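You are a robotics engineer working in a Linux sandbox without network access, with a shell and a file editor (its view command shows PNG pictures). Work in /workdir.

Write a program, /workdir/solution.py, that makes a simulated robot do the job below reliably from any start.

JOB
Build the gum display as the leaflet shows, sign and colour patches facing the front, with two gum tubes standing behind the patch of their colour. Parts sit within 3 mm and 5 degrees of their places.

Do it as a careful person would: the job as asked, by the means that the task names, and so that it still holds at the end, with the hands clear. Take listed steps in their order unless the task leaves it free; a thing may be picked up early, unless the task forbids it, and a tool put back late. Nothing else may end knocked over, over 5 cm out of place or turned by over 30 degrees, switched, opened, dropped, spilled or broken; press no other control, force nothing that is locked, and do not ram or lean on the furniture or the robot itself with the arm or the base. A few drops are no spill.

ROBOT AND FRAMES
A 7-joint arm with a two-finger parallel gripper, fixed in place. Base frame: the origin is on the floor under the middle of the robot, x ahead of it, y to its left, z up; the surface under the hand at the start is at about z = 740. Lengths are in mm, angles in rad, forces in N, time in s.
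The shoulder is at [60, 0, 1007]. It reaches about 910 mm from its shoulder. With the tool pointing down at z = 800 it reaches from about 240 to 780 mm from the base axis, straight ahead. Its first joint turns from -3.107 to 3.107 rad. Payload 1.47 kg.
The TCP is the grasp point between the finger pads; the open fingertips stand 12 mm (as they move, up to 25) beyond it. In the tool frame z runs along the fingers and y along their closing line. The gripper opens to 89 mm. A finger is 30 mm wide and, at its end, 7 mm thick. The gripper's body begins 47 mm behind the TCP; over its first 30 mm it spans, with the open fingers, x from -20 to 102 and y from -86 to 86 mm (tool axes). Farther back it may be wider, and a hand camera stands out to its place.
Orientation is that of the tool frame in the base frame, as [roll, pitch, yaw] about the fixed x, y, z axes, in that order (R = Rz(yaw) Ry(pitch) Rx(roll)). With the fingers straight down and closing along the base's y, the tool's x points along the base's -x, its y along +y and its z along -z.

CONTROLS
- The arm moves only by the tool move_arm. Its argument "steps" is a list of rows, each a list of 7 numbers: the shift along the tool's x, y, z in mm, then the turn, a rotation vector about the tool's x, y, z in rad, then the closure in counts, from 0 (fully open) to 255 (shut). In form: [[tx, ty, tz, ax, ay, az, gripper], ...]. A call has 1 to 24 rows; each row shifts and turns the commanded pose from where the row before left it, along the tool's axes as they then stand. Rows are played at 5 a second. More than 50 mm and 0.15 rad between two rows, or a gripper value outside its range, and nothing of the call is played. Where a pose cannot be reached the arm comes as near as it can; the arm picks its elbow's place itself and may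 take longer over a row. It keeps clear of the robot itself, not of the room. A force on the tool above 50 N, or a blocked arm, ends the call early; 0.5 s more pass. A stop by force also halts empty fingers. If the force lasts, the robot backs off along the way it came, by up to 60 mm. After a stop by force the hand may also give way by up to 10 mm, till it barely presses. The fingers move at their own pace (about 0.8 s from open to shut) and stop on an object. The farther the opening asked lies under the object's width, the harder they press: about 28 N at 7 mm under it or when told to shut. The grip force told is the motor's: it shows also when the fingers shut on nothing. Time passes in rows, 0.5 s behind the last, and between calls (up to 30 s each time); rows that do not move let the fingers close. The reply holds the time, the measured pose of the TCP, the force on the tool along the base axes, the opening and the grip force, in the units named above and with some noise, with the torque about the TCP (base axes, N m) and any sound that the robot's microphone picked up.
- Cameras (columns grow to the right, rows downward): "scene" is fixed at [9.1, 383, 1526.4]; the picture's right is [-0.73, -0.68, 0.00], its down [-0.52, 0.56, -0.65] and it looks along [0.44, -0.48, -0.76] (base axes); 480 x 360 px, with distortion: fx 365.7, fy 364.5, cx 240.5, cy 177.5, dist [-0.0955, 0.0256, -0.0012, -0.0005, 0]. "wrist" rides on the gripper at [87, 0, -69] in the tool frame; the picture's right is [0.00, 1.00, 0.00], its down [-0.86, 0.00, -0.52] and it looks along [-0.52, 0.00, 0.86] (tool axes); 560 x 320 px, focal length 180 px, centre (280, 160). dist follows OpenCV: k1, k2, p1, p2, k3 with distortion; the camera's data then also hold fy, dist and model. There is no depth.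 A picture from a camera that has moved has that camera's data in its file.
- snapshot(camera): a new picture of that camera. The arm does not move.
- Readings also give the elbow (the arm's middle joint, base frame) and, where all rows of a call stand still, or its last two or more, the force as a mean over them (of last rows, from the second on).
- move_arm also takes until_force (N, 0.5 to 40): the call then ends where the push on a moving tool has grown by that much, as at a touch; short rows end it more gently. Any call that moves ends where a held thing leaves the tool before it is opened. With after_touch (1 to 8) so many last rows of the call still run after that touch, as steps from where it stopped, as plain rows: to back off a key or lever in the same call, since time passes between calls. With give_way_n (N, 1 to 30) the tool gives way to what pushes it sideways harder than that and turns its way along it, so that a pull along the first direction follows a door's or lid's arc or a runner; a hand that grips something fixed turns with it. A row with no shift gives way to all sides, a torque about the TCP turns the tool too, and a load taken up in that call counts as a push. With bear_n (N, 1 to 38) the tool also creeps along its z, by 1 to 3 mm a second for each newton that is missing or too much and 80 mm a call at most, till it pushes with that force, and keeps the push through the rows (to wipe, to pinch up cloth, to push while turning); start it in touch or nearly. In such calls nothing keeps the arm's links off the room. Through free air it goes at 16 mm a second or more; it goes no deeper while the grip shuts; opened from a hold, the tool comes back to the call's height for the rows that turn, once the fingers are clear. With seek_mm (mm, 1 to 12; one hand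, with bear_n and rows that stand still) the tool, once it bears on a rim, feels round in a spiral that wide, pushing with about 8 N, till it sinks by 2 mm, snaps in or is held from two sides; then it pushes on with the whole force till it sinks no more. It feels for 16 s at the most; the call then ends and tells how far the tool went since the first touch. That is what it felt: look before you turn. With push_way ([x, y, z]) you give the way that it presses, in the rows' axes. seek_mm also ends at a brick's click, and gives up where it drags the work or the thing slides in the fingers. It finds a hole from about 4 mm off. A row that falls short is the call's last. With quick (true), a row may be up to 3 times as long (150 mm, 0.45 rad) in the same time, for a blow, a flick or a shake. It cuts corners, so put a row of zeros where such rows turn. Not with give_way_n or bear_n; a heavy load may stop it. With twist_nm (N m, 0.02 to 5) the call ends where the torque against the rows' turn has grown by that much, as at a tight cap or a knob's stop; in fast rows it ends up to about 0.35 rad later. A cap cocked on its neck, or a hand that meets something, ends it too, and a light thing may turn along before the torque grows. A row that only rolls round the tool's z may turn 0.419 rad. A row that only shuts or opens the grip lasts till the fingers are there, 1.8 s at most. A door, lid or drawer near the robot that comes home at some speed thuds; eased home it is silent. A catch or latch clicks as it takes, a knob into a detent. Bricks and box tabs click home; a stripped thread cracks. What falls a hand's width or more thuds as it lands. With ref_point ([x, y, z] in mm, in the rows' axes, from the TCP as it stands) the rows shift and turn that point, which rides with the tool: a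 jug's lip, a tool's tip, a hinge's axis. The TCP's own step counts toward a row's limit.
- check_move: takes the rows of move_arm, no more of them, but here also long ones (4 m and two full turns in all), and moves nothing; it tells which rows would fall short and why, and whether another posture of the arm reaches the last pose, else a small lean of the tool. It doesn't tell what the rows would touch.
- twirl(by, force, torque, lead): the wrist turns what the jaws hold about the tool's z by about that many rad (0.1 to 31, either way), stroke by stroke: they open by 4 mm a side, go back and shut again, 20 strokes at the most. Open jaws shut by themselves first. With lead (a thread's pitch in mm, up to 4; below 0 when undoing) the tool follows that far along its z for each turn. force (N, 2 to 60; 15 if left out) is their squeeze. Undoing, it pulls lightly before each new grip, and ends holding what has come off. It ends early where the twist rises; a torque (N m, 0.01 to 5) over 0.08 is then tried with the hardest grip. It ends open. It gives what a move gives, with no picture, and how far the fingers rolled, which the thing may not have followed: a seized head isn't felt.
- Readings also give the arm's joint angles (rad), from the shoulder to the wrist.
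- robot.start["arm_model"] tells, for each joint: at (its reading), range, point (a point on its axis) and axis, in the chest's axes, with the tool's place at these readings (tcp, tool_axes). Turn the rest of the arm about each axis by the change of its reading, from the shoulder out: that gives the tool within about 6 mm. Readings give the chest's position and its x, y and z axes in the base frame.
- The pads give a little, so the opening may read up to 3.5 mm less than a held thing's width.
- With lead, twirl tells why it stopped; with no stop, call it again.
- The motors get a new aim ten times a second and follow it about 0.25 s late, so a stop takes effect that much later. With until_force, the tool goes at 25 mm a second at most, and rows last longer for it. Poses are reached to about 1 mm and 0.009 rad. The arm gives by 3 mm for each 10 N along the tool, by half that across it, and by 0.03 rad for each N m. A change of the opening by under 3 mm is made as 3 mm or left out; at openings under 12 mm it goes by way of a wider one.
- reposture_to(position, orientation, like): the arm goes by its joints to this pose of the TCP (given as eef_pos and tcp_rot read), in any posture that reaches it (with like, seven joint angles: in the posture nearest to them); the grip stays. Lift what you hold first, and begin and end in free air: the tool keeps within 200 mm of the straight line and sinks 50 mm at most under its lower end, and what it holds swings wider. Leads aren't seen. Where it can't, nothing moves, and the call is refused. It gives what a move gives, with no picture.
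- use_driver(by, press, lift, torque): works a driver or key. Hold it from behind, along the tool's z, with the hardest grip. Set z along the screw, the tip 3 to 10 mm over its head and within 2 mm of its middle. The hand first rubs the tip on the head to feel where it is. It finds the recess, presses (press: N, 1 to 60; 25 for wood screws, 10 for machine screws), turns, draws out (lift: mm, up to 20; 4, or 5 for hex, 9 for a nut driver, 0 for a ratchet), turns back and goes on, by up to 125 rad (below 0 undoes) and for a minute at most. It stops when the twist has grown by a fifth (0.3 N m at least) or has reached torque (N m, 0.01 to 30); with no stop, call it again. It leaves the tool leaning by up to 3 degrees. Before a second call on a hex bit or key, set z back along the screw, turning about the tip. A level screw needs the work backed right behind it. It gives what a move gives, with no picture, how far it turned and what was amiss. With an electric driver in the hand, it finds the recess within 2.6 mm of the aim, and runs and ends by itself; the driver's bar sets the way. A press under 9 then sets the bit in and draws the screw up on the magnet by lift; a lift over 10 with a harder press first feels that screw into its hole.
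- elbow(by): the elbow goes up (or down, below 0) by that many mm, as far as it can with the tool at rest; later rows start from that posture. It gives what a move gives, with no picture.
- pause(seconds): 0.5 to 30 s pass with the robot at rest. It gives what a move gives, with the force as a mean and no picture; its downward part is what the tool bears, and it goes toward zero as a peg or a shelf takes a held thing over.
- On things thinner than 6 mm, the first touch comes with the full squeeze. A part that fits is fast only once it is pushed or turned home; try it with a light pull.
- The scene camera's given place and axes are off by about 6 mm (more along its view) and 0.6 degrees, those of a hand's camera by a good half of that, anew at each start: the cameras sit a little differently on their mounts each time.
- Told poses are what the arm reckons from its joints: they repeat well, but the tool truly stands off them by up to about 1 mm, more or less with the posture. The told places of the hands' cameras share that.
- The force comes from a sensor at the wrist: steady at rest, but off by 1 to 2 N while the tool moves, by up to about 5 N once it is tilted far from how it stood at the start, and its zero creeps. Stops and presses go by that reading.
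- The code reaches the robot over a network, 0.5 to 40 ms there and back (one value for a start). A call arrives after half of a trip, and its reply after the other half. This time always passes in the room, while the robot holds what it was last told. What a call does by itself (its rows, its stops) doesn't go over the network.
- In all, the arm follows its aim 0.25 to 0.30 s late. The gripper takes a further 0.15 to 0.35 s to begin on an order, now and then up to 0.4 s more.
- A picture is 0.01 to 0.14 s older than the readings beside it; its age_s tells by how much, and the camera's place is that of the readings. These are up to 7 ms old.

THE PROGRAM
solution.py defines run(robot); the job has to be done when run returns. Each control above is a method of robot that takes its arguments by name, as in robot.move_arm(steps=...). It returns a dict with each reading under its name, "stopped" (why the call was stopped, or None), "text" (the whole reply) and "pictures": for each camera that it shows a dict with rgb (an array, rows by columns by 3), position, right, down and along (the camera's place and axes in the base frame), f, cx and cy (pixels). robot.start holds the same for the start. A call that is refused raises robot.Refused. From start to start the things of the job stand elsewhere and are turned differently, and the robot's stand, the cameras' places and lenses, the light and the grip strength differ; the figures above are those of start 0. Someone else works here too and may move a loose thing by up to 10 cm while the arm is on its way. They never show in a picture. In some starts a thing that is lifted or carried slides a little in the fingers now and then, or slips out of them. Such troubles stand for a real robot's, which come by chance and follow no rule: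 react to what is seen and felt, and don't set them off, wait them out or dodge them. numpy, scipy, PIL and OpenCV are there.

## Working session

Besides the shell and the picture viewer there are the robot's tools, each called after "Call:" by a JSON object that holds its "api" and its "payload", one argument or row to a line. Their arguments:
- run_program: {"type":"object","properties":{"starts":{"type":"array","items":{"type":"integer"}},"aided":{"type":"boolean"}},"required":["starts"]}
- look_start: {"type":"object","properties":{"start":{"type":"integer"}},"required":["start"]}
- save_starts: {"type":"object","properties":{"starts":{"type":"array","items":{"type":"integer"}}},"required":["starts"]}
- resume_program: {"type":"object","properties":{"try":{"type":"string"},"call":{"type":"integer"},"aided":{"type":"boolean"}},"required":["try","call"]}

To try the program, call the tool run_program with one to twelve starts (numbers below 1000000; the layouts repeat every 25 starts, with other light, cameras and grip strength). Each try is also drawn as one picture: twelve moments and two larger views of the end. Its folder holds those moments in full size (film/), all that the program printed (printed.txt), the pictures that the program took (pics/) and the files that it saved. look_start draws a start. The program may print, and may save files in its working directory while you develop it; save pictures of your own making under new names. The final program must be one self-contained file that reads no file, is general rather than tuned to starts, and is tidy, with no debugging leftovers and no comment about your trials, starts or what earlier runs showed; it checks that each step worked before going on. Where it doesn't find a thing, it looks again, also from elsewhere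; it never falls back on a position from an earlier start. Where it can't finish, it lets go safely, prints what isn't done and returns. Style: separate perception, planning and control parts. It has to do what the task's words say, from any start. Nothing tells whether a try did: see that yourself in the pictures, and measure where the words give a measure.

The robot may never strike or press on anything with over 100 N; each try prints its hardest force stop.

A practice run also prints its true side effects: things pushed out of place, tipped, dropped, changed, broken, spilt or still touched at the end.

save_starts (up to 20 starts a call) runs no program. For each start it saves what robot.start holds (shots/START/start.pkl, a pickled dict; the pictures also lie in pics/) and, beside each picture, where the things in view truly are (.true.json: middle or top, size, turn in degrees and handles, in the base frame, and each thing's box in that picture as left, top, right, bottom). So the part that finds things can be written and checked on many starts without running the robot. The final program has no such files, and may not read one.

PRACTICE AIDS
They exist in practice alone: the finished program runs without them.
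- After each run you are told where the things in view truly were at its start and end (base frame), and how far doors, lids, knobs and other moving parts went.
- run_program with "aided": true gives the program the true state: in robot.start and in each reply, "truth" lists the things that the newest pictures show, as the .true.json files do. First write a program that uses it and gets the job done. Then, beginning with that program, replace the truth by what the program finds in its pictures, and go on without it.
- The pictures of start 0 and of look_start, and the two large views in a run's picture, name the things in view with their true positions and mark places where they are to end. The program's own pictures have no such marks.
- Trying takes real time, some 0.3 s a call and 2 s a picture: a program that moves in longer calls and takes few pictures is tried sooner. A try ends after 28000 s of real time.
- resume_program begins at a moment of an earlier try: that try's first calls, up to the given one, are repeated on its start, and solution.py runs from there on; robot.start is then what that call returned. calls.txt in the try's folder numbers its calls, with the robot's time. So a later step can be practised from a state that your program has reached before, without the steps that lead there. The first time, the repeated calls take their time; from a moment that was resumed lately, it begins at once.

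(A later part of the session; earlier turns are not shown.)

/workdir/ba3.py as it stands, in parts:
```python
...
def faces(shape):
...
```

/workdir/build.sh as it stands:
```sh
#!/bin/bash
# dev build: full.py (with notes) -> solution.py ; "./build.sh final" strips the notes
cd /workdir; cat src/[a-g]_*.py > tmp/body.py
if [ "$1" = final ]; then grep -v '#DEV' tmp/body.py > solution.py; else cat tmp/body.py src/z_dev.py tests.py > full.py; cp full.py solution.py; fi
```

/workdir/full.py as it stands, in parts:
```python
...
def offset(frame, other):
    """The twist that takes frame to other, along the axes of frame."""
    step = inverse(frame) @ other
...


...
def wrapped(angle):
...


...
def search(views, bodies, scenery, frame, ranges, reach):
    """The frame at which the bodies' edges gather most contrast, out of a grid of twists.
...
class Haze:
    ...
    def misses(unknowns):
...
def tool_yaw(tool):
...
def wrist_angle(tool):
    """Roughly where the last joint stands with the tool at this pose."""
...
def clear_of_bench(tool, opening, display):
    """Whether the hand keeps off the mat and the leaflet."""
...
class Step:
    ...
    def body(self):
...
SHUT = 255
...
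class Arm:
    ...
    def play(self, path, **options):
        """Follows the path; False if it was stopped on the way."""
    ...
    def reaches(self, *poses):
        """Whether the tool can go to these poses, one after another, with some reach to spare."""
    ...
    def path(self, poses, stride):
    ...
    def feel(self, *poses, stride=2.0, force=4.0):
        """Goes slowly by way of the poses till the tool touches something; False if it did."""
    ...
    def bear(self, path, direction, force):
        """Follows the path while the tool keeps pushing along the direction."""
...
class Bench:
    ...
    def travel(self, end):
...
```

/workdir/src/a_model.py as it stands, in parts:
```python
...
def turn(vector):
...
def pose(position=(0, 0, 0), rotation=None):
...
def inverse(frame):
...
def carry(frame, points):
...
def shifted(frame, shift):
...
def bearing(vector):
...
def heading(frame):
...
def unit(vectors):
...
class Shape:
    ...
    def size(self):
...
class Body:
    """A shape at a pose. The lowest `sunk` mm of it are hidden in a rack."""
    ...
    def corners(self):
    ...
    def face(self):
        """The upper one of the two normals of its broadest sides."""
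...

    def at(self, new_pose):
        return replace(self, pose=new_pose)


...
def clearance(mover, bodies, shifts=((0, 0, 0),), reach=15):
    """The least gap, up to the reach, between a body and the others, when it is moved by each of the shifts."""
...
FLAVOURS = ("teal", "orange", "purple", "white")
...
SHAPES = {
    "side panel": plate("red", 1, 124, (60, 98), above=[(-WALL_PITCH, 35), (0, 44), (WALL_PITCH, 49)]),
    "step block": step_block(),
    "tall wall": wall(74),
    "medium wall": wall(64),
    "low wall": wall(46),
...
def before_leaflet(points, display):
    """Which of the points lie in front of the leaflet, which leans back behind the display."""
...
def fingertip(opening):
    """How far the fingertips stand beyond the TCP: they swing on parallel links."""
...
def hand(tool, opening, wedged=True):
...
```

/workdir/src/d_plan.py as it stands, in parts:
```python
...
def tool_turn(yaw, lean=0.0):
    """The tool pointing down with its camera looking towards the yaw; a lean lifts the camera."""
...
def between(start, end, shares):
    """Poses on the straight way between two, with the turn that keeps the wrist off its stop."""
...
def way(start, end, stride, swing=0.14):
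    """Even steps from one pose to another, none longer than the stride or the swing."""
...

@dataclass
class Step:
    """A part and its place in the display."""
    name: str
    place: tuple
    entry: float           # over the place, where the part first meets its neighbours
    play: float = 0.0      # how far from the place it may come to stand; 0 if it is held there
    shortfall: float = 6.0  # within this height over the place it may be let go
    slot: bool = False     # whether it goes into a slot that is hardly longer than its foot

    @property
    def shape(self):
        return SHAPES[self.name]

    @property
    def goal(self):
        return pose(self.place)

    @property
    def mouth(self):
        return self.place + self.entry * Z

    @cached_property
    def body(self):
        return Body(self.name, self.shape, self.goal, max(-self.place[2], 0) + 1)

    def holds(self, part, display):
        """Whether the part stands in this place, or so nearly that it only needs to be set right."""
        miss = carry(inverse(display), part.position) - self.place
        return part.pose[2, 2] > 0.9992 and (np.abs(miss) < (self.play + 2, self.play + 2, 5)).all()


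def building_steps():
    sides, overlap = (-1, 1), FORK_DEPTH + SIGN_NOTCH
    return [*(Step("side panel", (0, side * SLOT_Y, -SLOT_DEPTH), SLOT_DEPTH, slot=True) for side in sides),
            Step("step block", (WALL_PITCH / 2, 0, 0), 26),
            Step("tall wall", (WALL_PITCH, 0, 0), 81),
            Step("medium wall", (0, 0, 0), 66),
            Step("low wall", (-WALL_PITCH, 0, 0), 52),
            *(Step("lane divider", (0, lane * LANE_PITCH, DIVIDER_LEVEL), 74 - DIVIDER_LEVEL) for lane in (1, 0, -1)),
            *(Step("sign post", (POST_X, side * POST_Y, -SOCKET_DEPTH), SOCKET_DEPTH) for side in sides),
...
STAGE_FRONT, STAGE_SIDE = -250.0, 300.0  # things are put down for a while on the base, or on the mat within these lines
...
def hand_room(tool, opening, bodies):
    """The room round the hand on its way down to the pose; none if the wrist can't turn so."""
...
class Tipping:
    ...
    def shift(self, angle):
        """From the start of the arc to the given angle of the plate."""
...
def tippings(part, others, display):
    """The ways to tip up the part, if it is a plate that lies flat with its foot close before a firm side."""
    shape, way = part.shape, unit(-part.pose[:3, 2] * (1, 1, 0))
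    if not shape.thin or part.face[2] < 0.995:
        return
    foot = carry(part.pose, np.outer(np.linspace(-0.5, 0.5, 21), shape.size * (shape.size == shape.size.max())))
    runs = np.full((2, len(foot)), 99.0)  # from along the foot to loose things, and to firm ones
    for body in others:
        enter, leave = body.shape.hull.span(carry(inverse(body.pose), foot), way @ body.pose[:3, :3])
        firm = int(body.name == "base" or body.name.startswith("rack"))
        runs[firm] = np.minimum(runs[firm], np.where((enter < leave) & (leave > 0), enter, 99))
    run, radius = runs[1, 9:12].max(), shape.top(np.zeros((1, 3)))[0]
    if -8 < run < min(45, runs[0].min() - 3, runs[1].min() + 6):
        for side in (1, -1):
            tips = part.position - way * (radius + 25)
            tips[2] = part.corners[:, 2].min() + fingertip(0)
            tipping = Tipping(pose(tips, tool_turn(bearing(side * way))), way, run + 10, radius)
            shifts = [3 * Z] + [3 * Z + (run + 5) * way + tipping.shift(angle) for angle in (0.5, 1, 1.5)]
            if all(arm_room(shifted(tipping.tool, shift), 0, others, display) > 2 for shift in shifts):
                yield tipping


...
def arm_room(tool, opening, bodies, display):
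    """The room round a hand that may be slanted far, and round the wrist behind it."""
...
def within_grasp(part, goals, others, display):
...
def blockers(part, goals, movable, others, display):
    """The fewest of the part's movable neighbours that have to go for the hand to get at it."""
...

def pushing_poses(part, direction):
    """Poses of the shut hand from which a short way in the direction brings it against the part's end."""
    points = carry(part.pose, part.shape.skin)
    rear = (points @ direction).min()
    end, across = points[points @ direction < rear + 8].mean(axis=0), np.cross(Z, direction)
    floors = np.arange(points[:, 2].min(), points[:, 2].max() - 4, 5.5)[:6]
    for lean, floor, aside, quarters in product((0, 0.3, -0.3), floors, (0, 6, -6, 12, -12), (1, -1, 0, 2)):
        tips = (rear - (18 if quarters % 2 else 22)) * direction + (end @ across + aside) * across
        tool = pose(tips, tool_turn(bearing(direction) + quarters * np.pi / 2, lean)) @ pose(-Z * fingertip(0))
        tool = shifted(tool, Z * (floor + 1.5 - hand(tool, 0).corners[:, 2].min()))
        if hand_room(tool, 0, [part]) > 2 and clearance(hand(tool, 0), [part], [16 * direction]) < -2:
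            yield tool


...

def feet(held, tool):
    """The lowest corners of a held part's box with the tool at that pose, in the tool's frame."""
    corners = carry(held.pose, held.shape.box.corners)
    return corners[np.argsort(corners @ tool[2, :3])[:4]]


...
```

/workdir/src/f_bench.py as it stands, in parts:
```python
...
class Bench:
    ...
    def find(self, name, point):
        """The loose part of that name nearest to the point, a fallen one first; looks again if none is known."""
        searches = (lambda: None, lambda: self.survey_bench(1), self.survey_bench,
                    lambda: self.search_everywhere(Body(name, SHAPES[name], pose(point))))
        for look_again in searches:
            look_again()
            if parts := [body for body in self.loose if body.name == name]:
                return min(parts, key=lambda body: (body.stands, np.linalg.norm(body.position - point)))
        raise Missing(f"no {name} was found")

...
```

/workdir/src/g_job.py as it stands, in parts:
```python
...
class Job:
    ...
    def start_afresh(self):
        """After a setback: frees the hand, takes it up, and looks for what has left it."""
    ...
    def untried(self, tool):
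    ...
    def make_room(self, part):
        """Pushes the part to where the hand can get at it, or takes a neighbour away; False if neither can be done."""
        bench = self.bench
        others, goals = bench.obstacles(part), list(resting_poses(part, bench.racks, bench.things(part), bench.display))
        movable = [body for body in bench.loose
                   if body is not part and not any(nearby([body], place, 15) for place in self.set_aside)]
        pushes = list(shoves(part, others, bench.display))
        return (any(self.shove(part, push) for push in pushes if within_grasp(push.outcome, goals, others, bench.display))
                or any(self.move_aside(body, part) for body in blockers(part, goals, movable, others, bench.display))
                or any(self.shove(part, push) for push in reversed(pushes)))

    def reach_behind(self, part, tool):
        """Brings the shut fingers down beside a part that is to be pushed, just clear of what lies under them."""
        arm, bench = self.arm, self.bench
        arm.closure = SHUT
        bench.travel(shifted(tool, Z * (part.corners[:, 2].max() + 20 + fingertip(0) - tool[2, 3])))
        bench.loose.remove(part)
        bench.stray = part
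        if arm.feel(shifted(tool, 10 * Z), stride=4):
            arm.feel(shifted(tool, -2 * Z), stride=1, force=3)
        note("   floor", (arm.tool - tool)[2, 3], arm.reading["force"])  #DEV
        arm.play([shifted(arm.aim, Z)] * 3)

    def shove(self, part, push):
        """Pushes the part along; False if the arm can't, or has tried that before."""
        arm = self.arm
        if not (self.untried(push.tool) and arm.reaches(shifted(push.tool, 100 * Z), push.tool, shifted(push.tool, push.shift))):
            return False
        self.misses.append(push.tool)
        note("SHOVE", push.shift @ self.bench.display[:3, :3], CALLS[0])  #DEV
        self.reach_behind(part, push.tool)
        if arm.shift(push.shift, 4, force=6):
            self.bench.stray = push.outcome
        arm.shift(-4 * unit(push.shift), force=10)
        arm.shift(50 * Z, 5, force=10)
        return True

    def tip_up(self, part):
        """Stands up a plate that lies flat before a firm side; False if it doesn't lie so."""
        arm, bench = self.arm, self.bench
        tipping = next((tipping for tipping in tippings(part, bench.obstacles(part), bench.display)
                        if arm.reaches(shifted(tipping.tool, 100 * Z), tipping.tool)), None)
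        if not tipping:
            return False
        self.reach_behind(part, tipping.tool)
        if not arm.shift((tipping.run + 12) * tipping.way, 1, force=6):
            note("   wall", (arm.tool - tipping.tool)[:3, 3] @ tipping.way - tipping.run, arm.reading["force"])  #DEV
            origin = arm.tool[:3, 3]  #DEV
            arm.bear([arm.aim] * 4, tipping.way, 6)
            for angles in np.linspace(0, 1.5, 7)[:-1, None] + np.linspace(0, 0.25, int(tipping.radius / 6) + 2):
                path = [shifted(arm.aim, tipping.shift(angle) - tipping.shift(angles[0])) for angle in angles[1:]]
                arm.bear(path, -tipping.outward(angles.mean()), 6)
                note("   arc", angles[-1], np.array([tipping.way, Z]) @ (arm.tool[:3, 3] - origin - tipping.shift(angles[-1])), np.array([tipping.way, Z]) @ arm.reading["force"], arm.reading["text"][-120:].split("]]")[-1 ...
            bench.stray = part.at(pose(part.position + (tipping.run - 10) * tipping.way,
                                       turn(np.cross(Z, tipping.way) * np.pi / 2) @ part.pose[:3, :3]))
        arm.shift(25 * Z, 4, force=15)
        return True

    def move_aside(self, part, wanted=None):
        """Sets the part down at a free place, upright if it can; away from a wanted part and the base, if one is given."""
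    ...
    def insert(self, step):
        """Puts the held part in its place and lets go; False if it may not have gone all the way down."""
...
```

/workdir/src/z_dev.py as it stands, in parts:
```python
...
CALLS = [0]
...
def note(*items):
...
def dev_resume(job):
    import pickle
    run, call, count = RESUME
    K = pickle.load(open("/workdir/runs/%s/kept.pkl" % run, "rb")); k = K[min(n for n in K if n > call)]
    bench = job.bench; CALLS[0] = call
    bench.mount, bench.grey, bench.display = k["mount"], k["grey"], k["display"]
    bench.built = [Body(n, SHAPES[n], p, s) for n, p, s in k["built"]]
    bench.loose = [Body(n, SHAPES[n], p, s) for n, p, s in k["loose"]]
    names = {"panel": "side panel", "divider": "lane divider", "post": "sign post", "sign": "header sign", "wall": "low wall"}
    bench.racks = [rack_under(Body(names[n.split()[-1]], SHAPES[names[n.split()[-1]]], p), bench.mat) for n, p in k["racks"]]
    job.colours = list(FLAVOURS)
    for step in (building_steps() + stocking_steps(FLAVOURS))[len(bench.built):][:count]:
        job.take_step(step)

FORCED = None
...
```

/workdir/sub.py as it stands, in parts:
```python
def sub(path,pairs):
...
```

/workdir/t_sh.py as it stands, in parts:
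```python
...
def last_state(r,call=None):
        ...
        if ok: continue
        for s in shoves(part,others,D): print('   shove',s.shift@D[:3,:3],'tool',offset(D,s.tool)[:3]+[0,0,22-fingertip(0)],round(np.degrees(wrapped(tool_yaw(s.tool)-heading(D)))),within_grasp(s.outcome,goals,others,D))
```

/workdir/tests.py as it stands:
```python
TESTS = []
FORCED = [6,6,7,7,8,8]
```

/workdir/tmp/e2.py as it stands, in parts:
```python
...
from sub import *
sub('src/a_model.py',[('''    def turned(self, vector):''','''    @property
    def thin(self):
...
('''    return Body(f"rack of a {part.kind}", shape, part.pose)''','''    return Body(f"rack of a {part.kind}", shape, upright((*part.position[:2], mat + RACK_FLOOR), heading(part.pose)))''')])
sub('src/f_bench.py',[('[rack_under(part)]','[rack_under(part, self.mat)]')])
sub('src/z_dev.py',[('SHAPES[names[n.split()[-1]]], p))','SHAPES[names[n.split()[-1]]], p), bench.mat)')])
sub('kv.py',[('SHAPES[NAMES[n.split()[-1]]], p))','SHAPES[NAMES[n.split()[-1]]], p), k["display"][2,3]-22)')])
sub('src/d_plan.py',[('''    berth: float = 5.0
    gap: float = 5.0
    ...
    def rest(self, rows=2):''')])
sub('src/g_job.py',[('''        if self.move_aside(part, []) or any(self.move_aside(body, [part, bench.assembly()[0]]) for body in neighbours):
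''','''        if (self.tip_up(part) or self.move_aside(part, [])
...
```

```bash
cd /workdir && export OMP_NUM_THREADS=1 OPENBLAS_NUM_THREADS=1 && cat > tmp/e.py <<'E'
import sys; sys.path.insert(0,'/workdir')
from sub import *
between('src/d_plan.py','@dataclass\nclass Shove:','def feet(held','''@dataclass
class Shove:
    """A way to move a part with the shut fingers: pushing its end or, if it lies flat, pressing on it."""
    tool: np.ndarray  # a little behind the end, or just over the face
    shift: np.ndarray
    outcome: Body


def pushing_poses(part, direction):
    """Poses of the shut hand from which a short way in the direction brings it against the part's end."""
    points = carry(part.pose, part.shape.skin)
    rear = (points @ direction).min()
    end, across = points[points @ direction < rear + 8].mean(axis=0), np.cross(Z, direction)
    floors = np.arange(points[:, 2].min(), points[:, 2].max() - 4, 5.5)[:6]
    for floor, aside, quarters, lean in product(floors, (0, 6, -6, 12, -12), (1, -1, 0, 2), (0, 0.3, -0.3)):
        tips = (rear - (18 if quarters % 2 else 22)) * direction + (end @ across + aside) * across
        tool = pose(tips, tool_turn(bearing(direction) + quarters * np.pi / 2, lean)) @ pose(-Z * fingertip(0))
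        tool = shifted(tool, Z * (floor + 1.5 - hand(tool, 0).corners[:, 2].min()))
        if hand_room(tool, 0, [part]) > 2 and clearance(hand(tool, 0), [part], [16 * direction]) < -2:
            yield tool


def pressing_poses(part):
    """Poses of the shut hand just over a plate that lies flat."""
    rise = Z * (part.shape.size.min() / 2 + 1.5 + fingertip(0))
    for along, aside, quarters in product((0, 25, -25), (0, 8, -8), range(4)):
        spot = part.centre + along * part.lengthwise + aside * np.cross(Z, part.lengthwise)
        yield pose(spot + rise, tool_turn(bearing(part.lengthwise) + quarters * np.pi / 2))


def shoves(part, others, display):
    """For each shift that may bring the part out of a narrow place, the shortest first, the ways to make it."""
    angles = bearing(part.lengthwise) + np.array([0, np.pi] if abs(part.lengthwise[2]) < 0.5 else [])
    if part.flat:
        angles = np.r_[angles, heading(display) + np.arange(8) * np.pi / 4]
    squeeze = min(clearance(part, others, [2 * Z]), 0) - 2
    for distance, angle in product((40, 70, 100, 130), angles):
        direction = turn(Z * angle) @ X
        sweep = np.outer(np.arange(0, distance + 1, 10), direction)
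        outcome = part.at(shifted(part.pose, sweep[-1]))
        x, y, _ = carry(inverse(display), outcome.centre)
        if (x > STAGE_FRONT + 30 and abs(y) < STAGE_SIDE and before_leaflet(outcome.corners, display).all()
                and clearance(part, others, sweep + 2 * Z) > squeeze):
            tools = pressing_poses(part) if part.flat else pushing_poses(part, direction)
            sweep = sweep if part.flat else np.vstack([sweep, sweep[-1] + 10 * direction])
            roomy = (tool for tool in tools
                     if all(arm_room(shifted(tool, shift), 0, others, display) > 1 for shift in sweep[::-1]))
            if ways := [Shove(tool, sweep[-1], outcome) for tool in islice(roomy, 8)]:
                yield ways


''')
sub('src/d_plan.py',[('if not shape.thin or part.face[2] < 0.995:','if not part.flat:')])
sub('src/a_model.py',[('''    def at(self, new_pose):''','''    @property
    def flat(self):
        """Whether it is a plate that lies on one of its faces."""
        return bool(self.shape.thin and self.face[2] > 0.995)

    @property
    def lengthwise(self):
        return self.pose[:3, self.shape.size.argmax()]

    def at(self, new_pose):''')])
between('src/g_job.py','        pushes = list(shoves(','    def tip_up(self','''        pushes = list(shoves(part, others, bench.display))
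        return (any(self.shove(part, ways) for ways in pushes if within_grasp(ways[0].outcome, goals, others, bench.display))
                or any(self.move_aside(body, part) for body in blockers(part, goals, movable, others, bench.display))
                or any(self.shove(part, ways) for ways in reversed(pushes)))

    def reach_down(self, part, tool):
        """Brings the shut fingers down by a part that is to be pushed, just clear of what lies under them."""
        arm, bench = self.arm, self.bench
        arm.closure = SHUT
        bench.travel(poised(tool, part))
        bench.loose.remove(part)
        bench.stray = part
        if arm.feel(shifted(tool, 10 * Z), stride=4):
            arm.feel(shifted(tool, -2 * Z), stride=1, force=3)
        note("   floor", (arm.tool - tool)[2, 3], arm.reading["force"])  #DEV
        arm.play([shifted(arm.aim, Z)] * 3)

    def shove(self, part, ways):
        """Moves the part in the first of the ways that is in reach and has not been tried; False if there is none."""
        arm = self.arm
        push = next((push for push in ways if self.untried(shifted(push.tool, push.shift))
                     and arm.reaches(poised(push.tool, part), push.tool, shifted(push.tool, push.shift))), None)
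        if not push:
            return False
        self.misses.append(shifted(push.tool, push.shift))
        note("SHOVE", push.shift @ self.bench.display[:3, :3], part.flat, CALLS[0])  #DEV
        self.reach_down(part, push.tool)
        if part.flat:
            arm.bear([arm.aim] * 5, -Z, 3)
            note("   pressed", (arm.tool - push.tool)[2, 3], arm.reading["force"])  #DEV
            arm.bear(way(arm.aim, shifted(arm.aim, push.shift), 6), -Z, 3)
            note("   dragged", (arm.tool - push.tool)[:3, 3] - push.shift, arm.reading["force"])  #DEV
        else:
            arm.shift(push.shift, 4, force=6)
            arm.shift(-4 * unit(push.shift), force=10)
        self.bench.stray = push.outcome
        arm.shift(50 * Z, 5, force=10)
        return True

''')
sub('src/g_job.py',[('self.reach_behind(','self.reach_down('),('arm.reaches(shifted(tipping.tool, 100 * Z), tipping.tool)','arm.reaches(poised(tipping.tool, part), tipping.tool)')])
sub('src/d_plan.py',[('''def pushing_poses(part, direction):''','''def poised(tool, part):
    """The pose over the tool's in which the shut fingertips are well above the part."""
    return shifted(tool, Z * (part.corners[:, 2].max() + 20 + fingertip(0) - tool[2, 3]))


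def pushing_poses(part, direction):''')])
sub('t_sh.py',[("for s in shoves(part,others,D): print(","for s in [w[0] for w in shoves(part,others,D)]: print(")])
sub('src/z_dev.py',[('''k = K[min(n for n in K if n > call)]
''','''k = K[min([n for n in K if n > call] or [max(K)])]
'''),('''    job.colours = list(FLAVOURS)
''','''    job.colours = list(FLAVOURS)
    if k["stray"]:
        bench.stray = Body(k["stray"][0], SHAPES[k["stray"][0]], k["stray"][1]); job.start_afresh()
''')])
E
python tmp/e.py && ./build.sh && python t_sh.py divider runs/047_start309 runs/047_start310 runs/047_start311 2>&1 | tail -40; tail -5 runs/047_start311/calls.txt | cut -c1-200
```

```text
## runs/047_start309 [ -13.24 -266.65  -18.05   -0.      0.02    0.12] graspable True goals 50 2s
## runs/047_start309 [ -13.46 -228.58  -18.07   -0.      0.01    0.31] graspable True goals 50 2s
## runs/047_start309 [ -21.22 -115.07  -19.16   62.08    0.29    1.18] graspable False goals 83 2s
   shove [-49.99  -0.97   0.  ] tool [  57.18 -134.33   18.26] -89 False
   shove [-79.98  -1.55   0.  ] tool [  57.18 -134.33   18.26] -89 False
   shove [-109.98   -2.13    0.  ] tool [  57.18 -134.33   18.26] -89 False
   shove [-139.97   -2.71    0.  ] tool [  57.55 -153.49   21.61] -89 False
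## runs/047_start310 [ -13.93 -265.24  -17.71    0.01   -0.01   -0.14] graspable True goals 54 1s
## runs/047_start310 [ -14.14 -227.08  -17.83    0.      0.01   -0.2 ] graspable True goals 54 1s
## runs/047_start310 [  -8.32 -126.48  -20.54  -22.08    0.19   -0.76] graspable False goals 109 6s
   shove [-50.     0.68   0.  ] tool [  69.65 -131.74   21.82] -91 True
   shove [-79.99   1.09   0.  ] tool [  69.65 -131.74   21.82] -91 True
   shove [-109.99    1.49    0.  ] tool [  69.66 -130.57   29.47] -91 True
   shove [-139.99    1.9     0.  ] tool [  69.66 -130.57   29.47] -91 True
## runs/047_start311 [ -12.   -228.43  -18.03   -0.      0.     -0.16] graspable True goals 54 1s
## runs/047_start311 [-115.25 -125.45  -19.49   67.37   71.29   71.29] graspable False goals 87 2s
400 690.3 s snapshot
401 690.7 s check_move
402 693.2 s move_arm
403 694.4 s reposture_to
404 711.1 s move_arm
```

```bash
cd /workdir && export OMP_NUM_THREADS=1 OPENBLAS_NUM_THREADS=1 && cat > tmp/d.py <<'E'
import sys; sys.path.insert(0,'/workdir')
from t_sh import *
built,loose,racks,D=last_state('runs/047_start311')
part=[b for b in loose if b.kind=='divider'][-1]; others=built+[b for b in loose if b is not part]+racks
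print(part.flat, carry(inverse(D),part.centre), part.lengthwise@D[:3,:3])
for tool in pressing_poses(part):
    print(offset(D,tool)[:3].round(),round(np.degrees(wrapped(tool_yaw(tool)-heading(D)))),[round(float(arm_room(shifted(tool,D[:3,1]*s),0,others,D)),1) for s in (0,20,40,70,100)], clear_of_bench(tool,0,D), round(wrist_angle(tool),1))
E
python tmp/d.py
```

```text
True [ -91.29 -124.09  -19.49] [-0.06  1.   -0.  ]
[ -91. -124.    9.] 93 [-5.2, -5.8, -9.4, -3.7, -3.7] True 1.0
[ -91. -124.    9.] -177 [-3.1, 1.0, 0.1, 2.3, 2.3] True -0.6
[ -91. -124.    9.] -87 [-5.2, -5.8, -9.4, -3.7, -3.7] True -2.1
[ -91. -124.    9.] 3 [-1.5, 0.0, 0.0, 0.0, 0.0] True 2.6
[ -99. -125.    9.] 93 [-6.1, -12.1, -12.5, -4.1, -1.5] True 1.0
[ -99. -125.    9.] -177 [-3.1, -0.2, 0.9, 3.6, 4.6] True -0.6
[ -99. -125.    9.] -87 [-6.1, -12.1, -12.5, -4.1, -1.5] True -2.1
[ -99. -125.    9.] 3 [-1.5, 0.0, 0.0, 0.0, 0.0] True 2.6
[ -83. -124.    9.] 93 [-5.9, -10.3, -9.4, -5.9, -5.9] True 1.0
[ -83. -124.    9.] -177 [-4.4, -5.3, -5.3, -5.3, -5.3] True -0.5
[ -83. -124.    9.] -87 [-5.9, -10.3, -9.4, -5.9, -5.9] True -2.1
[ -83. -124.    9.] 3 [-2.5, -4.7, -5.3, -5.3, -5.3] True 2.6
[-93. -99.   9.] 93 [-8.7, -9.4, -3.9, -3.4, -3.3] True 1.1
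[-93. -99.   9.] -177 [0.8, 0.3, 3.7, 3.7, 3.7] True -0.5
[-93. -99.   9.] -87 [-8.7, -9.4, -3.9, -3.4, -3.3] True -2.1
[-93. -99.   9.] 3 [0.0, 0.0, 0.0, 0.0, 0.0] True 2.6
[-101. -100.    9.] 93 [-13.6, -13.0, -9.4, -0.4, -0.4] True 1.1
[-101. -100.    9.] -177 [-1.4, -0.2, 1.4, 4.4, 4.3] True -0.5
[-101. -100.    9.] -87 [-13.6, -13.0, -9.4, -0.4, -0.4] True -2.1
[-101. -100.    9.] 3 [0.0, 0.0, 0.0, 0.0, 0.0] True 2.6
[-85. -99.   9.] 93 [-9.4, -9.4, -5.5, -5.5, -5.5] True 1.1
[-85. -99.   9.] -177 [-4.0, -4.0, -3.9, -3.9, -3.9] True -0.5
[-85. -99.   9.] -87 [-9.4, -9.4, -5.5, -5.5, -5.5] True -2.1
[-85. -99.   9.] 3 [-3.9, -3.9, -3.9, -3.9, -3.9] True 2.6
[ -90. -149.    9.] 93 [-9.5, -6.4, -4.5, -9.4, -4.0] True 1.0
[ -90. -149.    9.] -177 [-6.5, -5.5, 0.1, -0.5, 0.9] True -0.6
[ -90. -149.    9.] -87 [-9.5, -6.4, -4.5, -9.4, -4.0] True -2.2
[ -90. -149.    9.] 3 [-6.5, -2.5, 0.0, 0.0, 0.0] True 2.5
[ -98. -150.    9.] 93 [-11.1, -9.3, -6.9, -10.9, -1.9] True 1.0
[ -98. -150.    9.] -177 [-6.0, -5.1, 1.8, 1.4, 4.8] True -0.6
[ -98. -150.    9.] -87 [-11.1, -9.3, -6.9, -10.9, -1.9] True -2.2
[ -98. -150.    9.] 3 [-6.0, -2.9, 0.0, 0.0, 0.0] True 2.5
[ -82. -149.    9.] 93 [-9.2, -6.5, -7.2, -9.4, -5.0] True 1.0
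[ -82. -149.    9.] -177 [-6.5, -5.5, -6.0, -6.7, -6.7] True -0.6
[ -82. -149.    9.] -87 [-9.2, -6.5, -7.2, -9.4, -5.0] True -2.2
[ -82. -149.    9.] 3 [-6.5, -2.0, -6.0, -6.7, -6.7] True 2.6
```

```bash
cd /workdir && export OMP_NUM_THREADS=1 OPENBLAS_NUM_THREADS=1 && cat > tmp/e.py <<'E'
import sys; sys.path.insert(0,'/workdir')
from sub import *
sub('src/d_plan.py',[('product((0, 25, -25), (0, 8, -8), range(4))','product((0, 22, -22, 44, -44), (0, 5, -5), range(4))')])
E
python tmp/e.py; python t_sh.py divider runs/047_start311 2>&1 | tail -40; ./build.sh;  python t_sh.py divider runs/047_start311 2>&1 | tail -40; printf 'TESTS = []\nRESUME=("047_start311",404,1)\n' > tests.py; ./build.sh; grep -n "snap\|found lane" runs/047_start311/log.txt | tail -6
```

```text
## runs/047_start311 [ -12.   -228.43  -18.03   -0.      0.     -0.16] graspable True goals 54 2s
## runs/047_start311 [-115.25 -125.45  -19.49   67.37   71.29   71.29] graspable False goals 87 2s
## runs/047_start311 [ -12.   -228.43  -18.03   -0.      0.     -0.16] graspable True goals 54 2s
## runs/047_start311 [-115.25 -125.45  -19.49   67.37   71.29   71.29] graspable False goals 87 2s
   shove [-2.26 39.94  0.  ] tool [ -97.53 -102.41    6.51] -177 False
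   shove [ 0. 40.  0.] tool [ -97.53 -102.41    6.51] -177 False
   shove [-3.96 69.89  0.  ] tool [ -97.53 -102.41    6.51] -177 False
   shove [ 0. 70.  0.] tool [ -97.53 -102.41    6.51] -177 False
   shove [-5.66 99.84  0.  ] tool [ -97.53 -102.41    6.51] -177 False
   shove [  0. 100.   0.] tool [ -97.53 -102.41    6.51] -177 False
   shove [ -7.35 129.79   0.  ] tool [ -97.53 -102.41    6.51] -177 False
   shove [  0. 130.   0.] tool [ -97.53 -102.41    6.51] -177 False
552:   snap 374
608:found lane divider [-117.12 -125.46  -19.49   67.72   71.67   71.67] [ 402.25 -219.79  750.57]
611:   snap 381
619:   snap 385
621:   snap 390
628:   snap 400
```

Call:
{"api": "resume_program", "payload": {
  "try": "047_start311",
  "call": 404,
  "aided": true
}}

```text
start 311: the program ran to its end; ended at 986 s after 141 calls; force stops 0; side effects: none; picture: runs/048_start311/film.png
truly, at the start (base frame, mm): side panel middle [482.0, -285.0, 802.0], turned -90.0 degrees; side panel middle [482.0, -399.0, 802.0], turned -90.0 degrees; step block middle [462.0, 134.0, 763.0], turned -90.0 degrees; low wall middle [280.0, 107.0, 776.0], turned -90.0 degrees; medium wall middle [356.0, 107.0, 785.0], turned -90.0 degrees; tall wall middle [318.0, 107.0, 790.0], turned -90.0 degrees; lane divider middle [482.0, -247.0, 777.0], turned -90.0 degrees; lane divider middle [482.0, -323.0, 777.0], turned -90.0 degrees; lane divider middle [482.0, -361.0, 777.0], turned -90.0 degrees; sign post middle [540.0, 175.0, 820.0], turned -90.0 degrees; sign post middle [540.0, 95.0, 820.0], turned -90.0 degrees; header sign middle [394.0, 107.0, 789.0], turned -90.0 degrees; teal gum tube middle [358.0, -248.0, 787.0], turned -55.0 degrees; teal gum tube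 middle [290.0, -316.0, 787.0], turned -106.0 degrees; orange gum tube middle [358.0, -384.0, 787.0], turned -21.0 degrees; orange gum tube middle [290.0, -180.0, 787.0], turned -140.0 degrees
truly, at the end (base frame, mm): side panel middle [495.0, -190.0, 806.0], turned -90.0 degrees; side panel middle [495.0, 0.0, 806.0], turned -90.0 degrees; step block middle [519.0, -95.0, 785.0], turned -90.0 degrees; low wall middle [447.0, -95.0, 794.0], turned -90.0 degrees; medium wall middle [495.0, -95.0, 803.0], turned -90.0 degrees; tall wall middle [543.0, -96.0, 808.0], turned -90.0 degrees; lane divider middle [402.0, -219.0, 751.0], turned -10.0 degrees; lane divider middle [485.0, -324.0, 777.0], turned -90.0 degrees; lane divider middle [494.0, -48.0, 825.0], turned -90.0 degrees; sign post middle [540.0, 175.0, 820.0], turned -90.0 degrees; sign post middle [540.0, 95.0, 820.0], turned -90.0 degrees; header sign middle [394.0, 107.0, 789.0], turned -90.0 degrees; teal gum tube middle [361.0, -253.0, 787.0], turned -58.0 degrees; teal gum tube middle [290.0, -316.0, 787.0], turned -106.0 degrees; orange gum tube middle [358.0, -384.0, 787.0], turned -21.0 degrees; orange gum tube middle [290.0, -180.0, 787.0], turned -140.0 degrees
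lane divider: it does not go in
Not in place: lane divider, lane divider, sign post, sign post, header sign, teal gum tube, orange gum tube, purple gum tube, white gum tube, teal gum tube, orange gum tube, purple gum tube, white gum tube.
```

```bash
cd /workdir && grep -v "^   see\|^   snap" runs/048_start311/log.txt | cut -c1-220 | head -70; sed -n 600,640p runs/047_start311/log.txt | cut -c1-200
```

```text
unwound [-0.096, -0.396, -0.012, 2.107, -0.003, 1.435, -0.014] None
base [(0.52, 85), (0.45, 78), (0.5, 94)]
   display [1.4  0.33 0.  ] -1.64 0.96 269
    guess [497.52 -47.76 813.96] [ 0.25  0.04 -0.97] 0.64
    guess [479.91 -47.85 821.14] [-0.03 -0.03  1.  ] 0.61
    guess [496.35 -47.77 823.56] [ 0.01 -0.02  1.  ] 0.59
    guess [474.12 -47.33 805.55] [ 0.37  0.03 -0.93] 0.59
    guess [482.01 -47.84 832.66] [-0.2  -0.01 -0.98] 0.56
    guess [534.65 -47.96 821.78] [ 0.16  0.04 -0.99] 0.54
    guess [458.3  -47.04 812.46] [-0.25 -0.05  0.97] 0.53
    guess [486.23 -47.04 800.7 ] [ 0.68  0.01 -0.73] 0.52
    guess [516.79 -47.7  820.  ] [ 0.28  0.04 -0.96] 0.52
    guess [457.68 -47.58 807.3 ] [ 0.23  0.03 -0.97] 0.52
    guess [474.34 -47.14 805.49] [-0.6  -0.05  0.8 ] 0.51
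    guess [537.58 -47.38 835.07] [-0.23 -0.03  0.97] 0.51
    fallen [494.81 -47.93 825.16] [-0.01  0.01  1.  ] 0.9 195 214
    fallen [494.8  -47.92 825.17] [-0.01  0.01  1.  ] 0.9 195 215
    fallen [ 481.24 -362.38  776.07] [0. 0. 1.] 0.01 0 87
    fallen [ 481.93 -353.49  768.36] [0.14 0.09 0.99] 0.06 4 75
    fallen [ 481.99 -248.24  776.07] [0. 0. 1.] 0.01 0 127
    fallen [ 481.99 -248.24  776.07] [0. 0. 1.] 0.01 0 127
    fallen [ 481.34 -324.29  776.07] [0. 0. 1.] 0.0 0 0
    fallen [ 481.34 -324.29  776.07] [0. 0. 1.] 0.0 0 0
    fallen [499.67 -47.7  813.27] [ 0.21  0.   -0.98] 0.53 123 161
    fallen [499.49 -47.72 813.2 ] [ 0.2   0.   -0.98] 0.51 123 162
    fallen [483.47 -47.46 822.53] [-0.   -0.03  1.  ] 0.47 153 188
    fallen [494.78 -47.92 825.16] [-0.01  0.01  1.  ] 0.9 195 214
    fallen [494.83 -47.92 825.16] [-0.01  0.01  1.  ] 0.85 194 216
    fallen [494.81 -47.92 825.17] [-0.01  0.01  1.  ] 0.9 195 216
    fallen [470.4  -46.3  807.16] [ 0.21  0.06 -0.98] 0.35 86 164
    fallen [470.34 -46.2  807.12] [ 0.2   0.07 -0.98] 0.38 94 160
    fallen [479.46 -48.47 818.04] [-0.01 -0.04 -1.  ] 0.25 59 149
    fallen [489.26 -47.31 811.17] [ 0.2   0.02 -0.98] 0.39 114 157
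    fallen [536.98 -47.38 820.66] [ 0.19  0.03 -0.98] 0.25 77 178
    fallen [561.59 -48.1  827.59] [ 0.25 -0.   -0.97] 0.25 61 177
    fallen [461.06 -46.72 817.73] [-0.01 -0.08  1.  ] 0.4 119 196
    fallen [473.33 -47.23 822.72] [-0.03  0.01  1.  ] 0.37 82 172
    fallen [483.92 -47.4  799.92] [ 0.61  0.01 -0.8 ] 0.4 55 125
    fallen [468.99 -46.89 806.8 ] [ 0.22  0.04 -0.97] 0.4 97 174
    fallen [515.43 -49.9  816.43] [ 0.2  -0.08 -0.98] 0.4 101 159
    fallen [499.03 -48.23 813.13] [ 0.2  -0.02 -0.98] 0.54 124 165
    fallen [455.98 -45.78 804.22] [ 0.2   0.08 -0.98] 0.35 75 153
    fallen [451.99 -45.6  803.57] [ 0.2   0.09 -0.98] 0.3 65 155
    fallen [475.18 -47.24 806.89] [-0.47 -0.01  0.88] 0.47 79 155
    fallen [461.28 -46.82 817.89] [-0.   -0.08  1.  ] 0.41 120 192
    fallen [536.27 -48.56 833.14] [-0.39  0.04  0.92] 0.37 109 201
    fallen [524.24 -48.23 830.52] [-0.39  0.02  0.92] 0.46 122 184
    fallen [ 420.88 -192.44  771.19] [0.01 0.08 1.  ] 0.38 45 104
    fallen [ 416.44 -198.09  771.77] [0.34 0.35 0.88] 0.36 46 130
    fallen [497.25 -47.65 799.08] [-0.16 -0.03  0.99] 0.39 69 144
    fallen [499.38 -49.46 825.58] [-0.39  0.13  0.91] 0.62 162 208
    fallen [496.16 -45.15 803.96] [-0.02 -0.18  0.98] 0.54 91 156
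    fallen [499.39 -49.51 825.58] [-0.39  0.13  0.91] 0.61 159 207
    fallen [494.81 -47.92 825.12] [-0.01  0.01  1.  ] 0.9 195 215
    fallen [494.81 -47.92 825.16] [-0.01  0.01  1.  ] 0.9 195 215
    best (0.9, 195)
    rise -3.09
    tilt 0.63 195 179 0.9 0.84
found lane divider [-0.7  47.69 31.08 -0.   -0.   -0.2 ] [494.67 -47.87 825.15]
===== lane divider [ 0.  47.5 30. ] call 423
unwound [-0.065, -0.403, 0.023, 2.112, 0.009, 1.433, -0.014] None
grasp 428 [24.    0.   45.42] width 5.0 from [-0. -0. -1.] to [ 0.  0. -1.] [0. 0. 1.] [3.84 8.45]
   at grasp [ 0.45 -0.21  0.36  0.53  0.48  6.24]
   closed 4.8 26.0 [-0.1, -0.1, -0.2]
   held [-0.26  0.27  0.   -0.15 -0.02 -3.18] 0.89 40
   slide -0.25 0.23 0.02
   display [-1.56 -0.2   0.  ] 0.26 0.78 506
   held [-0.04 -0.06 -0.   -0.05 -0.02 -1.38] 0.62 41
   stopped: 445 stopped in row 6: touch [519.3 -48.  891.8] [0.2, 0.0, 0.9] 4.8
   gap 46.66 [0.2, 0.0, 0.9] [  1.36   0.01 -46.66   3.79  11.49   1.15]
    fallen [ 470.77 -360.26  761.62] [-0.07 -0.08  0.99] 0.27 16 47
    fallen [ 481.82 -354.14  792.76] [0.08 0.09 0.99] 0.24 83 259
    fallen [ 489.11 -362.23  780.21] [-0.03  0.03  1.  ] 0.49 35 46
    fallen [ 475.55 -318.32  814.77] [0.06 0.02 1.  ] 0.27 98 285
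    fallen [ 481.5  -319.65  797.82] [0.4 0.2 0.9] 0.41 70 157
    best (0.91, 113)
    rise -1.35
    tilt 0.84 113 110 0.91 0.94
found lane divider [-117.12 -125.46  -19.49   67.72   71.67   71.67] [ 402.25 -219.79  750.57]
unwound [-0.428, -0.382, -0.049, 2.094, -0.023, 1.428, -0.047] None
grasp 379 [24.    0.   39.42] width 5.0 from [ 0.  0. -1.] to [ 0.  0. -1.] [0. 0. 1.] [4.82 2.45]
   snap 381
   see lane divider [-0.8  -0.01  0.   -0.08 -0.27  1.34] 0.83 55 60 [0.75 0.9  0.9 ]
   see teal gum tube [ 1.16  2.1  -0.   -0.09  0.05  0.  ] 0.7 8 8 [0.5 0.9 0.9]
   see orange gum tube [-0.01  0.51 -0.   -0.03 -0.   -0.  ] 0.6 6 8 [0.5 0.7 0.7]
   see purple gum tube [0. 0. 0. 0. 0. 0.] 0.0 0 0 [0.5 0.7 0.7]
   see lane divider [ 0.77 -1.1   0.01 -0.28  0.06 -6.65] 0.51 41 72 [0.45 0.89 0.57]
   at grasp [ 0.35 -0.66  0.34  6.38  3.05 -3.14]
   closed 4.8 26.1 [0.3, 0.0, -0.3]
   snap 385
   held [-0.12  0.33  0.   -0.63 -0.01 -1.42] 0.89 39
   snap 390
   slide 0.75 -0.04 0.15
   display [-1.86 -0.01  0.  ] -0.05 0.76 539
   held [0.   0.09 0.   0.11 0.01 0.31] 0.53 42
   stopped: 396 stopped in row 4: touch [519.2 -48.2 839.9] [0.6, -0.1, 0.5] 4.8
   gap 0.86 [0.6, -0.1, 0.5] [ 1.08  0.22 -0.85  2.11 -3.04  1.09]
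   opened 13.0 12.8 [-0.15  0.15  0.04  2.26 -0.01  0.72 -0.09]
   snap 400
   display [0.22 0.1  0.  ] -0.36 0.78 495
   placed [ 0.58  0.14 -0.34 -0.71  2.56 -1.19] 0.87 58 [0.75 0.98 0.98]
===== lane divider [ 0.  0. 30.] call 400
unwound [-0.099, -0.401, -0.01, 2.112, 0.0, 1.431, -0.016] None
```

```bash
cd /workdir && cat > tmp/e.py <<'E'
import sys; sys.path.insert(0,'/workdir')
from sub import *
sub('src/f_bench.py',[('''        """The loose part of that name nearest to the point, a fallen one first; looks again if none is known."""
''','''        """The loose part of that name at the point, else a fallen one, else the nearest; looks again if need be."""
        def rank(body):
            distance = np.linalg.norm(body.position - point)
            return distance > 15, body.stands, distance

'''),("key=lambda body: (body.stands, np.linalg.norm(body.position - point)))","key=rank)")])
E
python tmp/e.py; sed -n 374,381p runs/047_start311/calls.txt;  printf 'TESTS = []\nRESUME=("047_start311",377,2)\n' > tests.py; ./build.sh
```

```text
374 639.3 s snapshot
375 647.5 s check_move
376 649.9 s move_arm
377 652.8 s reposture_to
378 655.3 s check_move
379 655.4 s check_move
380 658.6 s move_arm
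381 658.7 s snapshot
```

Call:
{"api": "resume_program", "payload": {
  "try": "047_start311",
  "call": 377,
  "aided": true
}}

```text
start 311: the program ran to its end; ended at 870 s after 99 calls; force stops 0; side effects: none; picture: runs/049_start311/film.png
truly, at the start (base frame, mm): side panel middle [482.0, -285.0, 802.0], turned -90.0 degrees; side panel middle [482.0, -399.0, 802.0], turned -90.0 degrees; step block middle [462.0, 134.0, 763.0], turned -90.0 degrees; low wall middle [280.0, 107.0, 776.0], turned -90.0 degrees; medium wall middle [356.0, 107.0, 785.0], turned -90.0 degrees; tall wall middle [318.0, 107.0, 790.0], turned -90.0 degrees; lane divider middle [482.0, -247.0, 777.0], turned -90.0 degrees; lane divider middle [482.0, -323.0, 777.0], turned -90.0 degrees; lane divider middle [482.0, -361.0, 777.0], turned -90.0 degrees; sign post middle [540.0, 175.0, 820.0], turned -90.0 degrees; sign post middle [540.0, 95.0, 820.0], turned -90.0 degrees; header sign middle [394.0, 107.0, 789.0], turned -90.0 degrees; teal gum tube middle [358.0, -248.0, 787.0], turned -55.0 degrees; teal gum tube middle [290.0, -316.0, 787.0], turned -106.0 degrees; orange gum tube middle [358.0, -384.0, 787.0], turned -21.0 degrees; orange gum tube middle [290.0, -180.0, 787.0], turned -140.0 degrees
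truly, at the end (base frame, mm): side panel middle [495.0, -190.0, 806.0], turned -90.0 degrees; side panel middle [495.0, 0.0, 806.0], turned -90.0 degrees; step block middle [519.0, -95.0, 785.0], turned -90.0 degrees; low wall middle [446.0, -95.0, 794.0], turned -90.0 degrees; medium wall middle [494.0, -95.0, 803.0], turned -90.0 degrees; tall wall middle [542.0, -95.0, 808.0], turned -90.0 degrees; lane divider middle [401.0, -219.0, 751.0], turned -11.0 degrees; lane divider middle [494.0, -94.0, 825.0], turned -90.0 degrees; lane divider middle [494.0, -47.0, 825.0], turned -90.0 degrees; sign post middle [540.0, 175.0, 820.0], turned -90.0 degrees; sign post middle [540.0, 95.0, 820.0], turned -90.0 degrees; header sign middle [394.0, 107.0, 789.0], turned -90.0 degrees; teal gum tube middle [361.0, -253.0, 787.0], turned -58.0 degrees; teal gum tube middle [290.0, -316.0, 787.0], turned -106.0 degrees; orange gum tube middle [358.0, -384.0, 787.0], turned -21.0 degrees; orange gum tube middle [290.0, -180.0, 787.0], turned -140.0 degrees
lane divider: room had to be made round it
Not in place: lane divider, sign post, sign post, header sign, teal gum tube, orange gum tube, purple gum tube, white gum tube, teal gum tube, orange gum tube, purple gum tube, white gum tube.
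```

```bash
cd /workdir && grep -v "^   see\|^   snap\|^    " runs/049_start311/log.txt | cut -c1-220 | grep -A14 SHOVE
```

```text
SHOVE [  0. 130.   0.] True 411
   stopped: 414 stopped in row 12: touch [ 395.6 -198.9  778.9] [-0.6, 0.3, 0.1] 0.0
   floor 0.06 [-0.6, 0.3, 0.1]
   pressed -0.04 [-0.9, 0.7, 2.6]
   dragged [-0.62 -1.2  -5.14] [-0.8, -3.1, 2.9]
SETBACK room had to be made round it
unwound [-0.176, -0.398, -0.019, 2.107, -0.007, 1.431, -0.019] None
base [(0.42, 46), (0.47, 93), (0.46, 55)]
   display [1.22 0.67 0.  ] -2.26 0.94 308
found lane divider [-116.89 -126.33  -19.48   67.65   71.77   71.77] [ 402.3  -219.61  750.59]
unwound [-0.435, -0.382, -0.047, 2.094, -0.019, 1.428, -0.047] None
grasp 455 [24.    0.   39.42] width 5.0 from [-0. -0. -1.] to [ 0.  0. -1.] [0. 0. 1.] [4.82 2.45]
   at grasp [-0.01 -0.58  0.36  1.68  2.53 -1.82]
   closed 4.8 26.2 [-0.1, 0.1, -0.3]
   held [ 0.16  0.38  0.    0.05  0.03 -1.21] 0.89 39
```

```bash
cd /workdir && python t_drop.py 0 2>&1 | head -5; for f in runs/0[0-4]*/log.txt; do grep -l "slipped out" $f; done | wc -l; python - <<'E'
import glob,re,numpy as np
np.set_printoptions(precision=0,suppress=True)
for f in sorted(glob.glob('runs/*/log.txt')):
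    L=open(f).read().split('\n'); D=None; name=None
    for i,l in enumerate(L):
        if l.startswith('display '):
            m=re.match(r'display \[(.*?)\] (\S+)',l)
            if m: p=np.array(m[1].split(),float); a=np.radians(float(m[2])); R=np.array([[np.cos(a),-np.sin(a),0],[np.sin(a),np.cos(a),0],[0,0,1]]); D=(p,R)
        if l.startswith('====='): name=l[6:l.index('[')]
        if 'slipped out' in l and l.startswith('SETBACK') and D:
            st=next((x for x in L[i-1:i-3:-1] if 'stopped' in x),'')
            m=re.search(r'\[(.*?)\]',st); t=(np.array(m[1].split(),float)-D[0])@D[1]+[0,0,22] if m else None
            nxt=next((x for x in L[i:] if x.startswith('found') or x.startswith('=====')),'-')
            mm=re.search(r'\[(.*?)\]',nxt) if nxt.startswith('found') else None
            print(f.split('/')[1],name.ljust(16),'tool',t,'->',np.array(mm[1].split(),float) if mm else 'LOST', st[11:70])
E
```

```text
Traceback (most recent call last):
  File "/workdir/t_drop.py", line 9, in <module>
    if l.startswith('====='): name=l[6:l.index('[')]
                                       ~~~~~~~^^^^^
ValueError: substring not found
17Traceback (most recent call last):
  File "<stdin>", line 9, in <module>
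ValueError: substring not found
```

```bash
cd /workdir && cat > t_nat.py <<'E'
import glob,re,numpy as np,sys
np.set_printoptions(precision=0,suppress=True)
for f in sorted(glob.glob('runs/*/log.txt')):
    if int(f.split('/')[1][:3])<int(sys.argv[1]): continue
    L=open(f).read().split('\n'); D=None; name=None
    for i,l in enumerate(L):
        if l.startswith('display '):
            m=re.match(r'display \[(.*?)\] (\S+)',l)
            if m: p=np.array(m[1].split(),float); a=np.radians(float(m[2])); R=np.array([[np.cos(a),-np.sin(a),0],[np.sin(a),np.cos(a),0],[0,0,1]]); D=(p,R)
        if l.startswith('====='): name=l[6:].split('[')[0][:22]
        if 'slipped out' in l and l.startswith('SETBACK') and D:
            st=next((x for x in L[i-1:i-3:-1] if 'stopped' in x),'')
            m=re.search(r'\[(.*?)\]',st); t=(np.array(m[1].split(),float)-D[0])@D[1]+[0,0,22] if m else None
            nxt=next((x for x in L[i:] if x.startswith('found') or x.startswith('=====')),'-')
            mm=re.search(r'\[(.*?)\]',nxt) if nxt.startswith('found') else None
            print(f.split('/')[1],name.ljust(22),'tool',t,'->',np.array(mm[1].split(),float) if mm else 'LOST', st[11:60])
E
python t_nat.py 0
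```

```text
038_start103 lane divider           tool None -> [ -14. -152.  -18.    0.   -0.   -0.] 
038_start104 purple gum tube        tool [-145. -216.  292.] -> [ -99. -304.   -5.  -84.   58.   84.]  498 stopped in row 7: the held thing left the to
038_start109 teal gum tube          tool [-210. -214.  274.] -> LOST  535 stopped in row 6: the held thing left the to
038_start118 step block             tool [-33. 229. 143.] -> [-33. 230. -22.   0.  -0.   1.]  185 stopped in row 4: the held thing left the to
038_start118 teal gum tube          tool [-147. -148.  106.] -> [-139. -153.  -22.   -0.    0.   48.]  485 stopped in row 7: the held thing left the to
040_start200 lane divider           tool [-27. -14. 182.] -> [ -10. -118.  -20.   54.   -1.   -0.]  239 stopped in row 10: the held thing left the t
040_start200 lane divider           tool [  -8. -181.  181.] -> [   1. -229.  -11.   -0.   -7.    0.]  311 stopped in row 8: the held thing left the to
040_start202 orange gum tube        tool [-104. -151.  310.] -> [-121. -212.  -22.    0.   -0.  -45.]  540 stopped in row 12: the held thing left the t
040_start205 orange gum tube        tool [-213.  -79.  299.] -> [-168.    7.   -3.   87.   59.  -83.]  413 stopped in row 7: the held thing left the to
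040_start206 orange gum tube        tool [-212.  -69.  249.] -> [-162.   -8.   -5.   92.   51.  -92.]  426 stopped in row 5: the held thing left the to
040_start211 white gum tube         tool [-203. -139.  308.] -> LOST  737 stopped in row 7: the held thing left the to
040_start214 lane divider           tool [ 17. -98. 181.] -> [ -13. -191.   -3.  -90.   -1.    1.]  273 stopped in row 10: the held thing left the t
040_start216 teal gum tube          tool [-84. -11. 307.] -> [-106.  -65.  -22.   -0.   -0.   31.]  571 stopped in row 14: the held thing left the t
045_start300 lane divider           tool [ 20. -99. 179.] -> [  -9. -146.   -6.   -0.    0.   -0.]  388 stopped in row 8: the held thing left the to
045_start301 purple gum tube        tool [ -83. -149.  203.] -> [-111. -192.  -22.   -0.   -0.   88.]  681 stopped in row 7: the held thing left the to
045_start303 lane divider           tool [ -38. -152.   71.] -> [ -15. -152.  -18.    0.   -0.   -0.]  605 stopped in row 7: the held thing left the to
046_start308 side panel             tool [  -3. -158.  182.] -> [ -15. -190.  -18.    0.   -0.    0.]  73 stopped in row 5: the held thing left the too
046_start311 step block             tool [-33. 230.  53.] -> [-33. 230. -22.   0.  -0.  -0.]  142 stopped in row 8: touch [462.7 133.8 801.8] 
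```

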